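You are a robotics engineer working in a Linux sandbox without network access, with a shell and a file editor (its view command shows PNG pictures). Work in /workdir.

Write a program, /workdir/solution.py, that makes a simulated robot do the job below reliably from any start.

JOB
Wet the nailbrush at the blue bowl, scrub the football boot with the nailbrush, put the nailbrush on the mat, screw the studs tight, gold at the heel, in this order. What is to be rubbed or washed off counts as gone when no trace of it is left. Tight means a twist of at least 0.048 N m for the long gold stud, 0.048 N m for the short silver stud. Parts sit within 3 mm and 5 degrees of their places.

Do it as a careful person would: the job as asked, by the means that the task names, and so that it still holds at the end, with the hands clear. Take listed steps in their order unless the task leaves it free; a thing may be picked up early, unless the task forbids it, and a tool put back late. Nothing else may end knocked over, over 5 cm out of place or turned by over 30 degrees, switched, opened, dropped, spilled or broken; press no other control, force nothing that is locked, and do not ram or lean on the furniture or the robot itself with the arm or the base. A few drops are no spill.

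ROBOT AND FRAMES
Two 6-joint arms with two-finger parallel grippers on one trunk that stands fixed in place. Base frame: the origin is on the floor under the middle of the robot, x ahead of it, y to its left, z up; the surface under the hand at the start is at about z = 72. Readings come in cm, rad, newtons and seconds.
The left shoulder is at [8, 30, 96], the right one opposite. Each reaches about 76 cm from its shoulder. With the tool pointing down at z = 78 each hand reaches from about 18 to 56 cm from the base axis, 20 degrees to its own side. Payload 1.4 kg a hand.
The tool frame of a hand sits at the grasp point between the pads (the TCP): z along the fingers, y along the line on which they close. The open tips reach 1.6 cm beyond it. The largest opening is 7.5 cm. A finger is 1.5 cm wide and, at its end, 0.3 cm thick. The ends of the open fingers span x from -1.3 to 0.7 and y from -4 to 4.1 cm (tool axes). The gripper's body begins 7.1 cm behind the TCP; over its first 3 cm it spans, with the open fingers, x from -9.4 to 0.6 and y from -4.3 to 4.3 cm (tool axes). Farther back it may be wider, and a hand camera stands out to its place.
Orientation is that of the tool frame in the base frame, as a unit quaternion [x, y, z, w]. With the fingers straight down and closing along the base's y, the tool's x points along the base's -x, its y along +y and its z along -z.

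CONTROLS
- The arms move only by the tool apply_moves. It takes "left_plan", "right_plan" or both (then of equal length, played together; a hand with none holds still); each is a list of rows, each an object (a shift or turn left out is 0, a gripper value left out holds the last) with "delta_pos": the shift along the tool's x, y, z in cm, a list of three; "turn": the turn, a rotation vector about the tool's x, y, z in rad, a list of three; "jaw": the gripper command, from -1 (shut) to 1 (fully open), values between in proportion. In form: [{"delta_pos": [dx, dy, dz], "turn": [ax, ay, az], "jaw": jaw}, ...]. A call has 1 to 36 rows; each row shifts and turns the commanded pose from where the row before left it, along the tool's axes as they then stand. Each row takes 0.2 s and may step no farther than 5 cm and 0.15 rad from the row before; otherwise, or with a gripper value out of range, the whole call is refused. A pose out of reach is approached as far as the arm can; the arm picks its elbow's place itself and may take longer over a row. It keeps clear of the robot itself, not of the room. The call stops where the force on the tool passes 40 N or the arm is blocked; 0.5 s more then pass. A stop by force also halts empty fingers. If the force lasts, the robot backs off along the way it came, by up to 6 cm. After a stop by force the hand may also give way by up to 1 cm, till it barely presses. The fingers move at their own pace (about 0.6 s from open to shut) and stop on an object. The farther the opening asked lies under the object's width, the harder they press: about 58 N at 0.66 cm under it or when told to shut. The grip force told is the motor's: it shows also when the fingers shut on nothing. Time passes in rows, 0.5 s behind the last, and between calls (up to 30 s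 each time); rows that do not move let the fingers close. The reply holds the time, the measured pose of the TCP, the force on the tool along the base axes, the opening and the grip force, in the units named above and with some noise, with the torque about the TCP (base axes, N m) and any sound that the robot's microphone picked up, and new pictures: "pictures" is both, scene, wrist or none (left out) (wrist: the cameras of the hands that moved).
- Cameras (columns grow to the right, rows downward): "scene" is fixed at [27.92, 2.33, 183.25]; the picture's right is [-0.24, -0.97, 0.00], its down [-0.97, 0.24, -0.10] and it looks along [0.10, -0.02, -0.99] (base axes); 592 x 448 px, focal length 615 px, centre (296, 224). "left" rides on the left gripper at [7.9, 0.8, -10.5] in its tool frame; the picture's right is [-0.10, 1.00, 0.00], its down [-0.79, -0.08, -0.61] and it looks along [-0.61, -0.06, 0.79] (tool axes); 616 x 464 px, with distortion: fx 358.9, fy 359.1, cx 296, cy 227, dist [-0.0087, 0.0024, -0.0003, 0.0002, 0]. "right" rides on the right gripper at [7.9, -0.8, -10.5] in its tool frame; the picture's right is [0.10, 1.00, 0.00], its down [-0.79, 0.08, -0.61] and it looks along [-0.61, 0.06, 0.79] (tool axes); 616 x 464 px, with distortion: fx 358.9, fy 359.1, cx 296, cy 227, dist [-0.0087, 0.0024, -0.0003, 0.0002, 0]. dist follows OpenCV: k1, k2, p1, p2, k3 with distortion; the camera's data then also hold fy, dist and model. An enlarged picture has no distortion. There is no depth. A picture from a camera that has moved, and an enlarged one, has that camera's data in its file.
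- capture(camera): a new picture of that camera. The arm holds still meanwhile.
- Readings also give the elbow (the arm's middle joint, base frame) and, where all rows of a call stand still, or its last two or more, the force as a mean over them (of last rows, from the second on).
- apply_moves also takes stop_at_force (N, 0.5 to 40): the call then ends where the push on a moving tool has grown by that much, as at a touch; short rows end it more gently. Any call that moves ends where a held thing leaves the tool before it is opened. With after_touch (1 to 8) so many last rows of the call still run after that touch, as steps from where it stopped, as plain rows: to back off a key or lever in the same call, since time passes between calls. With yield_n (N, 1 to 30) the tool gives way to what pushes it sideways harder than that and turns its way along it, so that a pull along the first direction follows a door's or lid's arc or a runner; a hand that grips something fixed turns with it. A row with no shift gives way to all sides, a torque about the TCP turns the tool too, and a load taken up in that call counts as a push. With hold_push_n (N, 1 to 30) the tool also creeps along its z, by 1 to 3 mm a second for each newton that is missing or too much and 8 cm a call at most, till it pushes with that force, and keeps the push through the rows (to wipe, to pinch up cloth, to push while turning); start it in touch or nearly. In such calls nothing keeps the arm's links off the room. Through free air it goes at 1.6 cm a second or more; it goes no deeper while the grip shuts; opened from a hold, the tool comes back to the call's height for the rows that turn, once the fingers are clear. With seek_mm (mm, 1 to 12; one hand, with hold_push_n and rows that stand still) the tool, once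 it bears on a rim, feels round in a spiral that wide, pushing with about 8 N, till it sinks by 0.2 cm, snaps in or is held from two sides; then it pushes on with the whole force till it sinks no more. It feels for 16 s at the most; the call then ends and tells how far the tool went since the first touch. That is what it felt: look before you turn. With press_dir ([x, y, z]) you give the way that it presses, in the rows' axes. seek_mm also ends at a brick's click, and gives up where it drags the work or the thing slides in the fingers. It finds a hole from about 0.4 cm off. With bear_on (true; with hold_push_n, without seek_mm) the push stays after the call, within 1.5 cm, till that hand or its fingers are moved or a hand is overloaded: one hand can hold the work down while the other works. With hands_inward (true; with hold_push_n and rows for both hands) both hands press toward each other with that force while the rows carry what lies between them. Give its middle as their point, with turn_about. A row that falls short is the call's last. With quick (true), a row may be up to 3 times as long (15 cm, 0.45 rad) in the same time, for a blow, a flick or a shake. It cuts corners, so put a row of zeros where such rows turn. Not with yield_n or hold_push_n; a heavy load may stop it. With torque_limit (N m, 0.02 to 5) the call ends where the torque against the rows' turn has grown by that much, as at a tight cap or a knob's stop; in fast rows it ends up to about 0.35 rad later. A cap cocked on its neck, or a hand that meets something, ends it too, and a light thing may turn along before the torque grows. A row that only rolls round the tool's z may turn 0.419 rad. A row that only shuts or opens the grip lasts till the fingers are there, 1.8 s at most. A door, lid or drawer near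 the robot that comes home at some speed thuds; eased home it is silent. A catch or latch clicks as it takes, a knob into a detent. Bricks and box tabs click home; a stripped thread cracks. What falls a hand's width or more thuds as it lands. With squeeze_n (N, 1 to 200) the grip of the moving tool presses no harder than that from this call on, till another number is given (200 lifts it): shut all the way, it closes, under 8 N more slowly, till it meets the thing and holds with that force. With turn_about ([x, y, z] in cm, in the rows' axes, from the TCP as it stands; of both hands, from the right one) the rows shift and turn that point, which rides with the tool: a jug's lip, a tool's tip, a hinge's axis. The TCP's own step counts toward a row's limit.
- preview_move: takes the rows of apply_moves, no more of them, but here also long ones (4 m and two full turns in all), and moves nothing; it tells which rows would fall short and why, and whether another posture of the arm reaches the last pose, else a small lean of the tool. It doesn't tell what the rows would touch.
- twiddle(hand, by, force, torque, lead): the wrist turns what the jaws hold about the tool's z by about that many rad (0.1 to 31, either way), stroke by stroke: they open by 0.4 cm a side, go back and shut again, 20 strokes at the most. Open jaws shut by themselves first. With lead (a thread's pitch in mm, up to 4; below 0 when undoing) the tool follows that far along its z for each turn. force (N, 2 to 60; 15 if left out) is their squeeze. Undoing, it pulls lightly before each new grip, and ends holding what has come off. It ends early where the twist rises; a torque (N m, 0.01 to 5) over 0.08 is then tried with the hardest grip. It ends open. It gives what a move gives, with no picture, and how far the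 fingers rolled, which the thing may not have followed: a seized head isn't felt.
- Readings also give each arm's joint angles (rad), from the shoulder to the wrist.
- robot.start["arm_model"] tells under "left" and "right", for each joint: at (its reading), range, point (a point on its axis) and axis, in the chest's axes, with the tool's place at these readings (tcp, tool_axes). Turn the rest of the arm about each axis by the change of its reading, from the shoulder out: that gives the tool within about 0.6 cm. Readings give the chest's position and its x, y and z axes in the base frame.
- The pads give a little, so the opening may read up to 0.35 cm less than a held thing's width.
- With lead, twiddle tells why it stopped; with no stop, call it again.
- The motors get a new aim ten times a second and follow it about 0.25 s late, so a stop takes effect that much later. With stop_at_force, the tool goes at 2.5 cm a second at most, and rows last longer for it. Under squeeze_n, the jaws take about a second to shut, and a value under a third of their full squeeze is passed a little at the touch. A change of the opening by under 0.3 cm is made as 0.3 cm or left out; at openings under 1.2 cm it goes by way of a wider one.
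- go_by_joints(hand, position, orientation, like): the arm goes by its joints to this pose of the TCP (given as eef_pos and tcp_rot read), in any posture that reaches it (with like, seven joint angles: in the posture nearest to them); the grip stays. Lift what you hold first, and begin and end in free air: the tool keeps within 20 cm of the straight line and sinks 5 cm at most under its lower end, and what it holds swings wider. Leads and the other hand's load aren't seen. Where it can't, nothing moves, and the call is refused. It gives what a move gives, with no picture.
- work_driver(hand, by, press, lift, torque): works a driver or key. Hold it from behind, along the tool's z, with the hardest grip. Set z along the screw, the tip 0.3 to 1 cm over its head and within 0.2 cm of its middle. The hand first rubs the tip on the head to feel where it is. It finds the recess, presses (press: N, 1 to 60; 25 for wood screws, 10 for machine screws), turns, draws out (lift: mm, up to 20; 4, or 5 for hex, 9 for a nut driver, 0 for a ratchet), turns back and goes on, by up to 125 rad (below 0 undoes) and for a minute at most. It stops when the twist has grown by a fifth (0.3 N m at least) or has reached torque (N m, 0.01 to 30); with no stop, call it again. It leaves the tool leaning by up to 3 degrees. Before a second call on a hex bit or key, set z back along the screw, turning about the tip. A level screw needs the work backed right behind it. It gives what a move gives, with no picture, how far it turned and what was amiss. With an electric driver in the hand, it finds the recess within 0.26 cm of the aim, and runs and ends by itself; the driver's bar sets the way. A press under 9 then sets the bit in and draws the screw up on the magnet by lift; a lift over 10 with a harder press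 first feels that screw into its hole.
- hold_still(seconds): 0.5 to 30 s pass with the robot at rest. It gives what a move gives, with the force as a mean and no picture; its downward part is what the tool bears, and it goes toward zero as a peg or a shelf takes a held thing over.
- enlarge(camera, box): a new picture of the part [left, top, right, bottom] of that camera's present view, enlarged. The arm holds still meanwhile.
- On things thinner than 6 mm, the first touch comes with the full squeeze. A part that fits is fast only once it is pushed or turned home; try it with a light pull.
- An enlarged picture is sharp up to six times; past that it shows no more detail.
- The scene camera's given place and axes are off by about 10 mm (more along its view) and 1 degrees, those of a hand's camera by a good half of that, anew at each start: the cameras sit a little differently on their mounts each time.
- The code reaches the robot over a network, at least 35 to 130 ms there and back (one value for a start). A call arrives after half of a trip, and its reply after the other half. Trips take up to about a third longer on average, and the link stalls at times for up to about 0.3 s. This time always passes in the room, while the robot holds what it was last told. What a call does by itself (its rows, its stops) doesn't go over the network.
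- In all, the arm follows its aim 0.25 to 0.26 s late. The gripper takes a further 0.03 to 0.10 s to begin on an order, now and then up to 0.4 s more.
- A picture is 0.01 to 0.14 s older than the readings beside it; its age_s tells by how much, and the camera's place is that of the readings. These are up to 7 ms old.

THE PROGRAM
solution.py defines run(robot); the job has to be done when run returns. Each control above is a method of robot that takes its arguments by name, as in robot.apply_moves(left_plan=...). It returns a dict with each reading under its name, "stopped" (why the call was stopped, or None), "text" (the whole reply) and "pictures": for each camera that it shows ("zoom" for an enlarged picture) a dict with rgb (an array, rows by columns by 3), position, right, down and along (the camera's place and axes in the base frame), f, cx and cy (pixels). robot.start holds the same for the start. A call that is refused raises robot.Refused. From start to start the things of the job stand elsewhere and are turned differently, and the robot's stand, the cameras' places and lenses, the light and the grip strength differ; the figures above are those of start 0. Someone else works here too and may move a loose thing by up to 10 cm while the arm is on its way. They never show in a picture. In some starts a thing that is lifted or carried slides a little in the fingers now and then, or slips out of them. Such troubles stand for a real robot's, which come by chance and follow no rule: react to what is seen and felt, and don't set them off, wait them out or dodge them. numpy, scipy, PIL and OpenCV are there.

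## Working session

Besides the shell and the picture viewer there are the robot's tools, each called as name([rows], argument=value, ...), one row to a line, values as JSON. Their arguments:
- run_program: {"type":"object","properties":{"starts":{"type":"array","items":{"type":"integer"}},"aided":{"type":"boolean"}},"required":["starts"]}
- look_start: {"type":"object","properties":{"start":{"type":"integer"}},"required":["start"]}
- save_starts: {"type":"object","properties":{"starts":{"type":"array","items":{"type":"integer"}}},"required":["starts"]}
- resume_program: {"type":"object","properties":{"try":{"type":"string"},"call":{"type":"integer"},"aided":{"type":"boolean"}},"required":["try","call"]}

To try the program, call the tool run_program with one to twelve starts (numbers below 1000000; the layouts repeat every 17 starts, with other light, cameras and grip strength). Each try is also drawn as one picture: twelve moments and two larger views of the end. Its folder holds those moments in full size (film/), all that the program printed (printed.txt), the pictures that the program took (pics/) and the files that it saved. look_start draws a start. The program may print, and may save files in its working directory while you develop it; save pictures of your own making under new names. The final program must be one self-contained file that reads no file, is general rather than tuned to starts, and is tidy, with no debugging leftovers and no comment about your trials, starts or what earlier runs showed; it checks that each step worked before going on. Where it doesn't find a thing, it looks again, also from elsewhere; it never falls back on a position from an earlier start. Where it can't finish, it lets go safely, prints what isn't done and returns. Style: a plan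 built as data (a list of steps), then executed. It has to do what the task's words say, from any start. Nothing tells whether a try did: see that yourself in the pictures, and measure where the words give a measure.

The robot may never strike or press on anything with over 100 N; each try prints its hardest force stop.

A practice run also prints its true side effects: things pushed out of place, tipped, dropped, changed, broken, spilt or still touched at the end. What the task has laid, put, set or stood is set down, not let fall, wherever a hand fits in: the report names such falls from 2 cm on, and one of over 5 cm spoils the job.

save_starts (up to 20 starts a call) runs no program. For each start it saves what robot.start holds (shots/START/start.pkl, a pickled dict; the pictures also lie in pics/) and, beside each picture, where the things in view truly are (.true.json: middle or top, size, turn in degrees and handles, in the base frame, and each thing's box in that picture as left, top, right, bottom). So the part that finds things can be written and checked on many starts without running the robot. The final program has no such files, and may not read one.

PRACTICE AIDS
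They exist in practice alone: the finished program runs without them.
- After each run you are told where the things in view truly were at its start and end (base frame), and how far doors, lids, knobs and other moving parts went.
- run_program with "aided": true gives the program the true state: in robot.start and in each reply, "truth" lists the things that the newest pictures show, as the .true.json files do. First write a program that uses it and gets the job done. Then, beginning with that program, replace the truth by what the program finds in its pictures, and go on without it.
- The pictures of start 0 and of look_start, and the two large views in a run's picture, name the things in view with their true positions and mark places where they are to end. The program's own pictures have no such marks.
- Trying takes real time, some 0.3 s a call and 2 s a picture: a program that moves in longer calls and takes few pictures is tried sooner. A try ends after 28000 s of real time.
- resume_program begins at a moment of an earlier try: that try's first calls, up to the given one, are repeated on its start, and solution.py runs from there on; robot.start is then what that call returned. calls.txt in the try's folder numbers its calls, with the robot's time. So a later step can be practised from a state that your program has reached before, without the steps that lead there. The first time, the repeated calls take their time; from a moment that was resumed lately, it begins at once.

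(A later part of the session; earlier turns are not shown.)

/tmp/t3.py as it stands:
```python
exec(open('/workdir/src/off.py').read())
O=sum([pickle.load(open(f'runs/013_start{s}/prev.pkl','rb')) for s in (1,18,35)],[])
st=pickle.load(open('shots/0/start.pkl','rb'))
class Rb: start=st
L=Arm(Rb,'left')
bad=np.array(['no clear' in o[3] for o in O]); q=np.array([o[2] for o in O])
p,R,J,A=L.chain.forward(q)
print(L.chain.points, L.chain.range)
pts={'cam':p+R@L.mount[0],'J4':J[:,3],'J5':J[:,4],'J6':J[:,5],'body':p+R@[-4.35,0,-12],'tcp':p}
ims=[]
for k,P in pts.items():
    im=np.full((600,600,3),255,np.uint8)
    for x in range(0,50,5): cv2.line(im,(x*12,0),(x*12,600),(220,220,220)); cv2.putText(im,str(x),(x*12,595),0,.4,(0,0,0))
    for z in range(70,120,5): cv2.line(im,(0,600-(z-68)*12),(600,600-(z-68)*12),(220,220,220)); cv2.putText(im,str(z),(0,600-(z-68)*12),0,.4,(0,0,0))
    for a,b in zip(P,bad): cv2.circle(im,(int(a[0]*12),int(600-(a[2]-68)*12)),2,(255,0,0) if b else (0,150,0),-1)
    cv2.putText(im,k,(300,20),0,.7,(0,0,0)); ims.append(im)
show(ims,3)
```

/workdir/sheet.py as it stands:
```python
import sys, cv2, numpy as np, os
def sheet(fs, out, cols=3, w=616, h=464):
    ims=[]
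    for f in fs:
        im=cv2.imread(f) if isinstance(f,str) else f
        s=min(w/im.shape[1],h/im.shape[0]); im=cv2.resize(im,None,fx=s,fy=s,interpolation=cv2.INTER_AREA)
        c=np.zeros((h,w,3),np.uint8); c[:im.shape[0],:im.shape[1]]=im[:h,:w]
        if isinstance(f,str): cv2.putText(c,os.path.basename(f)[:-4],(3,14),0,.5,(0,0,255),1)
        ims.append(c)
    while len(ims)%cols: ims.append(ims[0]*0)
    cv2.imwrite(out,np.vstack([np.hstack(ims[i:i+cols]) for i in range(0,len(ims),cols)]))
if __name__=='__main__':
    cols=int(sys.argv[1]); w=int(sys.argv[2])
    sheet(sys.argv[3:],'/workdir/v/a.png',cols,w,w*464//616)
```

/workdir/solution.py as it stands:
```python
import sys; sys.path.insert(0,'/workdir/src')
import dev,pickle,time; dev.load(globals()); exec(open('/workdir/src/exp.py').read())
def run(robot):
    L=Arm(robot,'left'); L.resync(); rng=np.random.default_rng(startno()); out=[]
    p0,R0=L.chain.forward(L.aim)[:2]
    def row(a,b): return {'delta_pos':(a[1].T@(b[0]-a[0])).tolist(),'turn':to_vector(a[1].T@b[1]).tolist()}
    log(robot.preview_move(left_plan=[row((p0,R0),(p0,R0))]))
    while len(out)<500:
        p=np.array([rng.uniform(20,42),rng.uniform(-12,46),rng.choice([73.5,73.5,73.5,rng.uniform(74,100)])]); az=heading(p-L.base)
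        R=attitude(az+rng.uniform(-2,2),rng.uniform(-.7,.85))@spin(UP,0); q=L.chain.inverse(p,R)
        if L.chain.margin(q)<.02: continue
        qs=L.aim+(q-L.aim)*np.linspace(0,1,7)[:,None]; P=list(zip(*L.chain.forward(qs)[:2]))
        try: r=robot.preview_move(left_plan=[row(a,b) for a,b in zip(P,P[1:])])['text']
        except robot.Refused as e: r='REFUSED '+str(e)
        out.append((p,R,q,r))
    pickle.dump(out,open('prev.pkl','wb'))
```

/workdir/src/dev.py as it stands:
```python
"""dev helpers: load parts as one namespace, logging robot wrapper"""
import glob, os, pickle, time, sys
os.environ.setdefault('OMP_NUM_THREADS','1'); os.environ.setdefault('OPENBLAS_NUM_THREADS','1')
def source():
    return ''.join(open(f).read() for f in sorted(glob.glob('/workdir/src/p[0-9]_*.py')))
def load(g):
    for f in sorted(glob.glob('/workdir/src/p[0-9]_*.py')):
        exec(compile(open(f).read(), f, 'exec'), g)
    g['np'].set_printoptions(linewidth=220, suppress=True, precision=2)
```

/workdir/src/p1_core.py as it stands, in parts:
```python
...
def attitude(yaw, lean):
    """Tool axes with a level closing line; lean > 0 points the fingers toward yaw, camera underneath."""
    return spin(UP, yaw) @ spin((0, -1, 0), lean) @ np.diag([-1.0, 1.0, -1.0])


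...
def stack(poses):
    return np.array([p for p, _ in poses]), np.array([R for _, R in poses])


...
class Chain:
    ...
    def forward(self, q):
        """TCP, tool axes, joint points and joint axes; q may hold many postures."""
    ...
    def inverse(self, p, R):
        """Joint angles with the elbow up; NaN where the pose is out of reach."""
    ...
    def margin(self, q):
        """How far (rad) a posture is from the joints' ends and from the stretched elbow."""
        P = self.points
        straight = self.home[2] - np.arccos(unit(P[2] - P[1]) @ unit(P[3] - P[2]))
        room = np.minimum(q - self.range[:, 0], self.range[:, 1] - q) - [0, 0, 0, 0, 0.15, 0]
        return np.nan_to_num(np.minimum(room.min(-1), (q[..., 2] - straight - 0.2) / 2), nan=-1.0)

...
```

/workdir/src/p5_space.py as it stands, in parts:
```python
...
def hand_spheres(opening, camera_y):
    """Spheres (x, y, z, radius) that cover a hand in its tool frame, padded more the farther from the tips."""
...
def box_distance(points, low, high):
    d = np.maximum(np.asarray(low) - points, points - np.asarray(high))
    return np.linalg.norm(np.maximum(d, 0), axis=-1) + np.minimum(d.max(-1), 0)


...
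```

View /workdir/v/a.png

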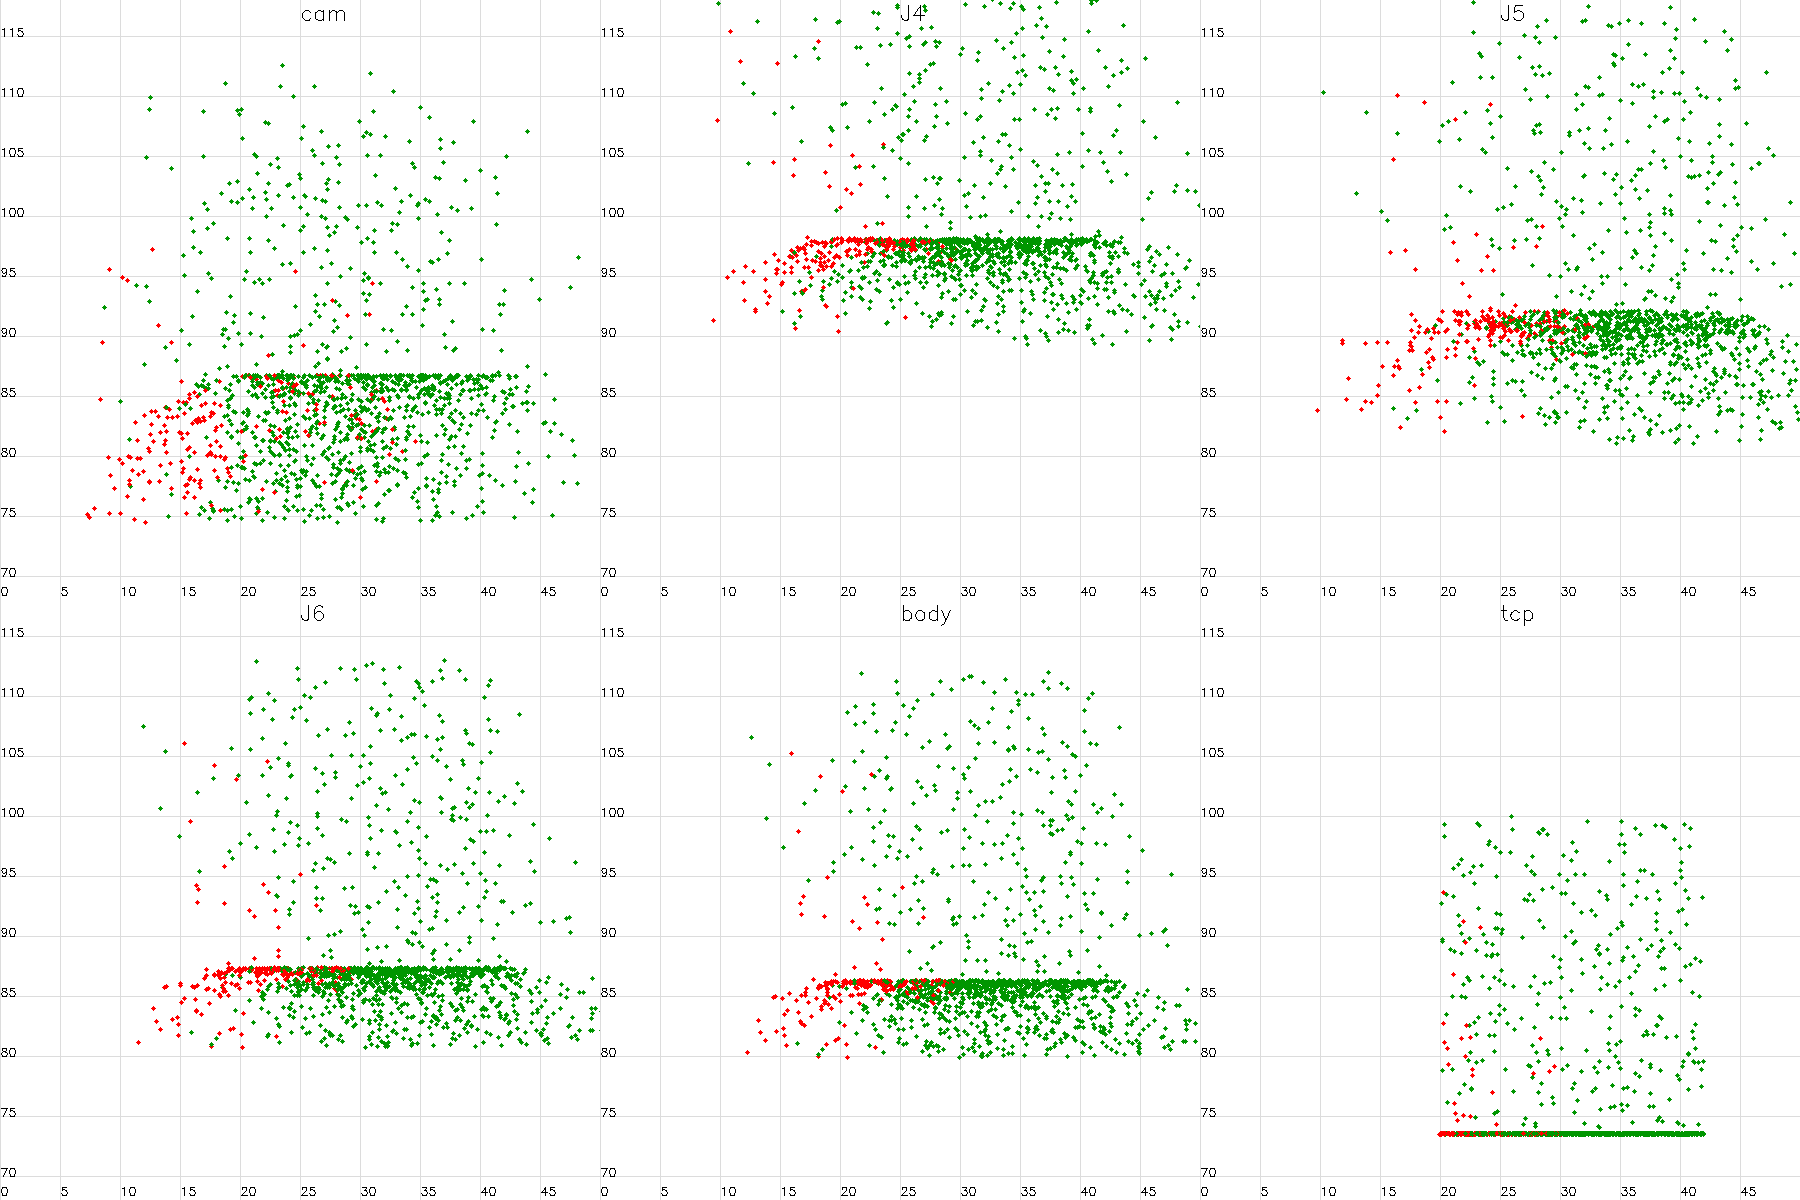

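```bash
cd /workdir; cat > /tmp/t4.py <<'E'
exec(open('/tmp/t3.py').read().split('print(L.chain')[0])
from scipy.optimize import differential_evolution
tool=lambda v:p+R@np.array(v,float)
S={'cam':tool([8.5,.8,-11.5]),'J4':J[:,3],'J5':J[:,4],'J6':J[:,5],'b1':tool([-4.35,4.3,-9]),'b2':tool([-4.35,-4.3,-9]),'b3':tool([-9,0,-8]),'tcp':p}
def seg(P,a,b):
    t=np.clip(((P-a)*(b-a)).sum(-1,keepdims=True)/((b-a)**2).sum(-1,keepdims=True),0,1); return np.linalg.norm(P-a-t*(b-a),axis=-1)
F={}
for k,P in S.items():
    F[k+'-shelf']=box_distance(P,(-10,-42,79),(15.5,42,86))
    F[k+'-col']=seg(P,np.array([6,30,86.]),np.array([6,30,96.]))
    F[k+'-upper']=seg(P,J[:,1],J[:,2]); F[k+'-sh']=np.linalg.norm(P-J[:,1],axis=1)
    if k not in('J4','J5','J6'): F[k+'-fore']=seg(P,J[:,2],J[:,3])
for i in range(6): F['q%d'%i]=q[:,i]; F['-q%d'%i]=-q[:,i]
left=np.ones(len(q),bool)
for it in range(7):
    best=None
    for k,f in F.items():
        o=np.argsort(f[left]); b=bad[left][o]; gain=np.cumsum(np.where(b,1,-1.5)); i=gain.argmax()
        if best is None or gain[i]>best[0]: best=(gain[i],k,f[left][o][i],b[:i+1].sum(),(~b[:i+1]).sum())
    print(best); left&=~(F[best[1]]<=best[2]); print('  remaining bad',(bad&left).sum())
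# the failed pose
R0=attitude(5*DEG,45*DEG); p0=np.array([32.4,24.6,73.9])-R0@GRIP
for dp in (0,1):
  q0=L.chain.inverse(p0-dp*np.array([-.95,-.14,.56]),R0)-dp*np.array([.36,.44,.52,-2.25,1.89,3.91])*DEG; print(q0,L.chain.margin(q0)); pp,RR,JJ,_=L.chain.forward(q0); print(pp+RR@[8.5,.8,-11.5],JJ[3:])
E
python3 /tmp/t4.py
```

```text
(np.float64(102.0), 'J6-shelf', np.float64(8.447539719560012), np.int64(153), np.int64(34))
  remaining bad 68
(np.float64(39.0), 'cam-shelf', np.float64(1.4163899559945703), np.int64(42), np.int64(2))
  remaining bad 26
(np.float64(6.0), 'cam-col', np.float64(7.196047200249665), np.int64(6), np.int64(0))
  remaining bad 20
(np.float64(1.0), 'b3-shelf', np.float64(3.9046169577453895), np.int64(1), np.int64(0))
  remaining bad 19
(np.float64(0.0), 'cam-shelf', np.float64(1.8796991186756173), np.int64(6), np.int64(4))
  remaining bad 13
(np.float64(0.0), 'cam-shelf', np.float64(2.077798953671561), np.int64(3), np.int64(2))
  remaining bad 10
(np.float64(-0.5), 'cam-shelf', np.float64(2.2627052032109205), np.int64(1), np.int64(1))
  remaining bad 9
[ 0.35  0.38  2.95 -0.92  1.88  0.32] 0.10644711362446424
[17.47 24.1  77.11] [[18.35 25.48 95.35]
 [25.77 22.77 92.52]
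 [25.5  23.99 87.37]]
[ 0.32  0.43  2.9  -0.91  1.83  0.23] 0.15009689351009614
[18.2  25.08 76.75] [[19.48 25.52 94.87]
 [26.93 23.05 91.9 ]
 [26.52 24.13 86.73]]
```

```bash
cd /workdir; cat > /tmp/t4.py <<'E'
exec(open('/tmp/t3.py').read().split('print(L.chain')[0])
tool=lambda v:p+R@np.array(v,float)
def seg(P,a,b):
    t=np.clip(((P-a)*(b-a)).sum(-1,keepdims=True)/((b-a)**2).sum(-1,keepdims=True),0,1); return np.linalg.norm(P-a-t*(b-a),axis=-1)
hs=hand_spheres(7.5,.8); H=p[:,None]+hs[:,:3]@np.swapaxes(R,1,2)
names='xmax ymax zlo zhi camr bodyr j5r j4r colr camx camz'.split(); x0=np.array([16,42,79,86.5,3,1,5,5,5,8,-11.]); sg=np.array([3,5,3,2,2,1,2,2,2,1,1.])
def gap(x):
    box=lambda P:np.minimum(box_distance(P,(-10,-x[1],x[2]),(x[0],x[1],x[3])),seg(P,np.array([6,30,86.]),np.array([6,30,96.]))-x[8])
    return np.stack([box(tool([x[9],.8,x[10]]))-x[4],(box(H[:,-8:])-hs[-8:,3]).min(1)-x[5],(box(H[:,-45:-8])).min(1)-x[5]-.3,box(J[:,4])-x[6],box(J[:,3])-x[7]])
def res(x):
    g=gap(x).min(0)*np.where(bad,1,-1); return np.r_[np.logaddexp(0,(g+.2)*4)/2,(x-x0)/sg*.5]
f=least_squares(res,x0,loss='soft_l1'); print(dict(zip(names,f.x.round(1).tolist()))); G=gap(f.x); g=G.min(0)
print('missed',(bad&(g>0)).sum(),np.sort(g[bad])[-15:],'false',(~bad&(g<0)).sum(),np.sort(g[~bad])[:15]); print(np.bincount(G.argmin(0)[bad&(abs(g)<1.5)]))
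R0=attitude(5*DEG,45*DEG); p0=np.array([32.4,24.6,73.9])-R0@GRIP
q=(L.chain.inverse(p0-np.array([-.95,-.14,.56]),R0)-np.array([.36,.44,.52,-2.25,1.89,3.91])*DEG)[None]; p,R,J,_=L.chain.forward(q); H=p[:,None]+hs[:,:3]@np.swapaxes(R,1,2); print(gap(f.x).T)
E
python3 /tmp/t4.py
```

```text
{'xmax': 13.8, 'ymax': 41.4, 'zlo': 81.3, 'zhi': 81.9, 'camr': 3.0, 'bodyr': 3.6, 'j5r': 5.0, 'j4r': 5.0, 'colr': 1.9, 'camx': 8.0, 'camz': -11.0}
missed 22 [0.58 0.63 0.65 0.65 0.79 0.87 0.88 0.9  0.93 0.97 1.01 1.08 1.1  1.2  1.23] false 23 [-1.07 -0.99 -0.84 -0.84 -0.65 -0.63 -0.62 -0.62 -0.61 -0.52 -0.52 -0.39 -0.36 -0.35 -0.33]
[ 0 33 40]
[[ 3.89  1.01  8.36 11.53  7.27]]
```

```bash
cd /workdir; cat > /tmp/t4.py <<'E'
exec(open('/tmp/t3.py').read().split('print(L.chain')[0])
hs=hand_spheres(3,.8); hs=hs[hs[:,3]>.7]; H=p[:,None]+hs[:,:3]@np.swapaxes(R,1,2)
def seg(P,a,b):
    t=np.clip(((P-a)*(b-a)).sum(-1,keepdims=True)/((b-a)**2).sum(-1,keepdims=True),0,1); return np.linalg.norm(P-a-t*(b-a),axis=-1)
R0=attitude(5*DEG,45*DEG); p0=np.array([32.4,24.6,73.9])-R0@GRIP
q1=(L.chain.inverse(p0-np.array([-.95,-.14,.56]),R0)-np.array([.36,.44,.52,-2.25,1.89,3.91])*DEG); p1,R1,_,_=L.chain.forward(q1); H1=(p1+hs[:,:3]@R1.T)[None]
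out=[]
for xm in (10,12,14,16):
 for zl,zh in ((79,86),(81,82),(82,86),(84,86),(84,90)):
  for sp in (0,.5,1):
   for camx in (0,1,2):
    rad=hs[:,3]*sp+np.where(hs[:,0]>8,camx,0)
    f=lambda H:(np.minimum(box_distance(H,(-10,-41,zl),(xm,41,zh)),seg(H,np.array([6,30,86.]),np.array([6,30,96.]))-2)-rad).min(1)
    g=f(H); t=np.sort(g[bad])[-3]; out.append(((~bad&(g<t)).sum(),xm,zl,zh,sp,camx,round(t,2),round(g[bad].max(),2),f(H1).round(2)))
for o in sorted(out,key=lambda o:o[0])[:8]: print(o)
E
python3 /tmp/t4.py
```

```text
(np.int64(58), 14, 82, 86, 0, 0, np.float64(5.06), np.float64(5.87), array([6.74]))
(np.int64(59), 14, 82, 86, 0.5, 0, np.float64(4.29), np.float64(4.43), array([5.86]))
(np.int64(61), 14, 82, 86, 1, 0, np.float64(3.63), np.float64(3.81), array([4.99]))
(np.int64(65), 10, 81, 82, 0, 0, np.float64(9.11), np.float64(9.8), array([9.17]))
(np.int64(66), 14, 81, 82, 0.5, 0, np.float64(4.94), np.float64(5.73), array([5.1]))
(np.int64(67), 12, 82, 86, 0.5, 0, np.float64(6.22), np.float64(6.43), array([7.23]))
(np.int64(67), 14, 79, 86, 0, 0, np.float64(4.9), np.float64(5.04), array([4.7]))
(np.int64(70), 10, 82, 86, 0, 0, np.float64(8.84), np.float64(9.71), array([9.69]))
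```

```bash
cd /workdir; grep centre runs/012_start35/log.txt | cut -c1-330|head -3; cat > /tmp/t4.py <<'E'
exec(open('/tmp/t3.py').read().split('print(L.chain')[0])
q1=np.array([ 0.32,0.43,2.9,-0.91,1.83,0.23])
d=np.linalg.norm((q-q1)*[1,2,3,1,.7,.3],axis=1)
for i in np.argsort(d)[:12]: print(round(d[i],2),q[i],bad[i],p[i],O[i][3][60:120])
E
python3 /tmp/t4.py; python3 sheet.py 3 600 runs/012_start35/film/0[3-8]*.png
```

```text
centre t28 at [1.1  0.22 6.17] yaw 4.2 open 3.02 grip 0.1 F [-1.  -1.7  0.3] M [-0.03, -0.05, 0.05]  
centre t32 at [0.98 0.16 5.97] yaw 4.3 open 3.02 grip 0.1 F [-0.8 -0.3 -0.8] M [-0.09, -0.02, 0.02]  
centre t37 at [2.   0.77 8.72] yaw 6.3 open 3.02 grip 0.1 F [ 0.4  0.2 -1.3] M [-0.02, -0.05, -0.07]  
0.31 [ 0.26  0.43  2.92 -0.76  2.14  0.72] False [29.79 30.33 73.47] 
0.33 [ 0.08  0.43  2.84 -0.8   1.76  0.23] False [33.55 30.04 73.52] 
0.43 [ 0.1   0.49  3.   -1.06  1.88  0.34] False [30.16 31.22 73.51] 
0.43 [ 0.22  0.57  2.95 -1.18  1.71  0.14] False [32.68 25.85 73.47] 
0.5 [ 0.71  0.54  2.93 -1.11  1.74  0.17] False [27.96 13.78 73.51] 
0.55 [-0.07  0.58  2.89 -1.15  1.78  0.2 ] False [34.5  34.63 73.52] 
0.55 [ 0.26  0.55  3.01 -1.19  1.52 -0.05] False [29.93 22.92 73.47] 
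0.58 [ 0.07  0.59  2.96 -1.23  1.54 -0.03] False [33.08 27.76 73.47] 
0.61 [ 0.6   0.51  2.74 -0.86  1.59  0.02] False [31.89 12.34 73.47] 
0.61 [ 0.73  0.34  2.94 -0.73  1.36 -0.3 ] True [21.81 12.94 73.51]  the robot's body; short by 2.9 cm and 0.122 rad; no clear p
0.64 [-0.2   0.52  2.95 -1.11  1.57 -0.  ] False [31.92 35.16 73.52] 
0.66 [ 0.29  0.26  2.85 -0.37  1.77  0.43] True [26.8  25.37 73.52]  the robot's body; short by 3.3 cm and 0.087 rad; no clear p
```

View /workdir/v/a.png

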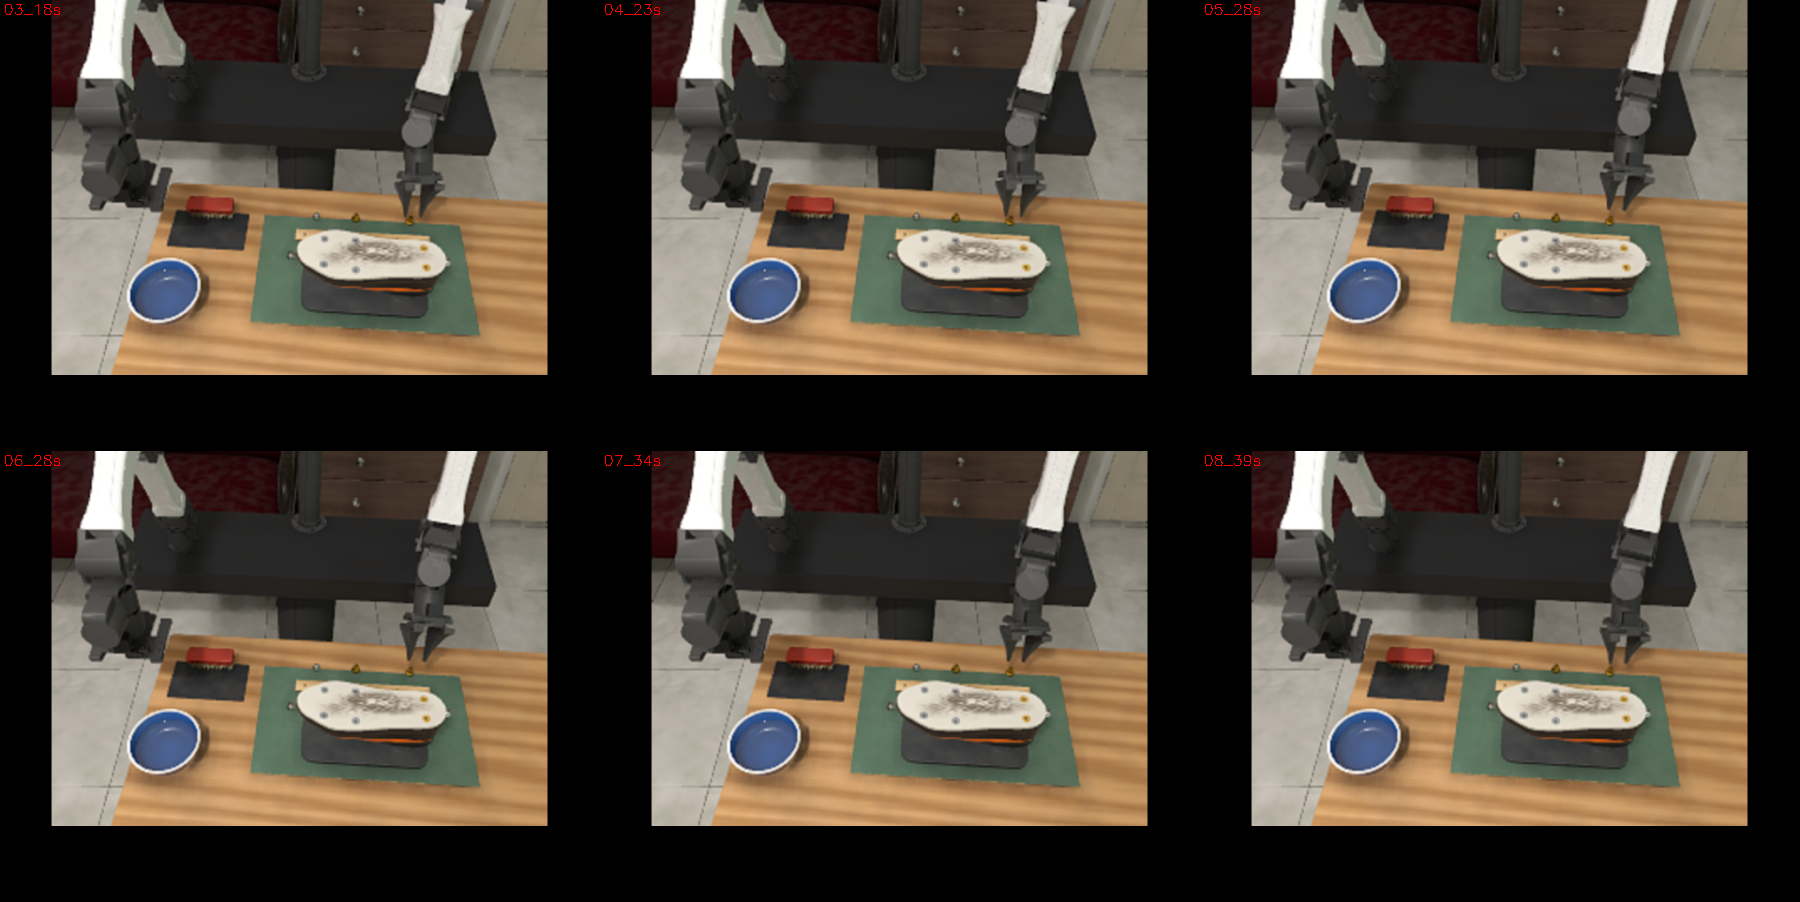

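```bash
cd /workdir
python3 sheet.py 6 310 $(for s in 0 1 2 3 4 5 6 7 8 9 10 11 12 13 14 15 16; do ls shots/$s/pics/*scene.png; done) ; ls runs/005_start20/pics | grep png | tr '\n' ' '; sed -n 1,60p runs/005_start20/solution.py | cut -c1-200 | head -50
```

```text
000_left.png 000_right.png 000_scene.png 003_left.png 004_zoom.png 005_left.png 007_zoom.png 008_left.png 009_zoom.png 010_left.png 012_zoom.png 013_left.png 014_zoom.png 015_left.png 016_zoom.png 017_left.png 019_zoom.png 020_left.png 021_zoom.png 022_left.png 024_left.png 025_left.png 027_left.png 028_left.png 032_zoom.png 034_zoom.png 036_zoom.png 038_right.png 040_zoom.png 041_right.png 042_zoom.png 043_right.png 045_zoom.png 046_right.png 047_zoom.png 048_right.png 049_right.png 051_right.png 052_right.png 053_right.png 055_right.png 056_right.png 058_right.png 059_right.png 063_zoom.png 065_zoom.png 067_zoom.png import sys; sys.path.insert(0,'/workdir/src')
from lib0 import *
def px(c,p):
    d=np.array(p)-c['position']; z=d@c['along']; return c['cx']+c['f']*(d@c['right'])/z,c['cy']+c['f']*(d@c['down'])/z
def run(robot):
    log=[]; t0=time.time()
    T=robot.start['truth']
    boot=np.array([t['centre'] for t in T if t['name']=='football boot'][0])
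    try:
        L=Arm(robot,'left',log);Rr=Arm(robot,'right',log)
        def zoom(A,u,v,w,tag):
            h=w*464/616
            u=np.clip(u,w/2,616-w/2);v=np.clip(v,h/2,464-h/2)
            A.note(tag,robot.enlarge(camera=A.h,box=[float(u-w/2),float(v-h/2),float(u+w/2),float(v+h/2)]))
        for A in (L,Rr):
            A.go(A.p+[0,0,6],A.R,'up')
        def view(A,target,yaw,tilt,dist,row):
            R=tool(yaw,tilt); sg=1 if A.h=='left' else -1
            ang=np.radians(37.6)+np.arctan((row-227)/359)
            look=R@np.array([-np.sin(ang),-.06*sg,np.cos(ang)])
            cam=np.array(target)-look*dist
            p=cam-R@[7.9,.8*sg,-10.5]
            if p[2]<90.5 or cam[2]<93 or p[0]<22 or A.K.ik(p,R) is None: return None
            return p,R
        rng=np.random.default_rng(2)
        for A in (L,Rr):
            studs=[t for t in T if 'stud' in t['name'] and (t['centre'][1]>3)==(A is L)]
            for t in studs:
                for side in (-1,1):
                    for k in range(300):
                        c=t['centre'];az=np.arctan2(c[1]-A.K.pt[0][1],c[0]-6)
                        v=view(A,c,az+side*rng.uniform(.3,.9),rng.uniform(-.2,.3),rng.uniform(24,32),rng.uniform(90,160))
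                        if v: break
                    else: continue
                    r=A.go(*v,'sview',still=3,step=4.5,pictures='wrist')
                    u,v=px(r['pictures'][A.h],c)
                    zoom(A,u,v,130,('stud',t))
            n=0
            for k in range(2000):
                c=boot+[-6,0,0];az=np.arctan2(c[1]-A.K.pt[0][1],c[0]-6)
                v=view(A,c,az+rng.uniform(-.7,.7),rng.uniform(-.2,.5),rng.uniform(24,34),rng.uniform(90,130))
                if v:
                    A.go(*v,'view',still=3,step=4.5,pictures='wrist');n+=1
                    if n==5:break
            if A is Rr:
                for t in T:
                    if t['name'] in('nailbrush','blue bowl'):
                      for side in (-1,1):
                        for k in range(300):
                            c=t['centre'];az=np.arctan2(c[1]-A.K.pt[0][1],c[0]-6)
```

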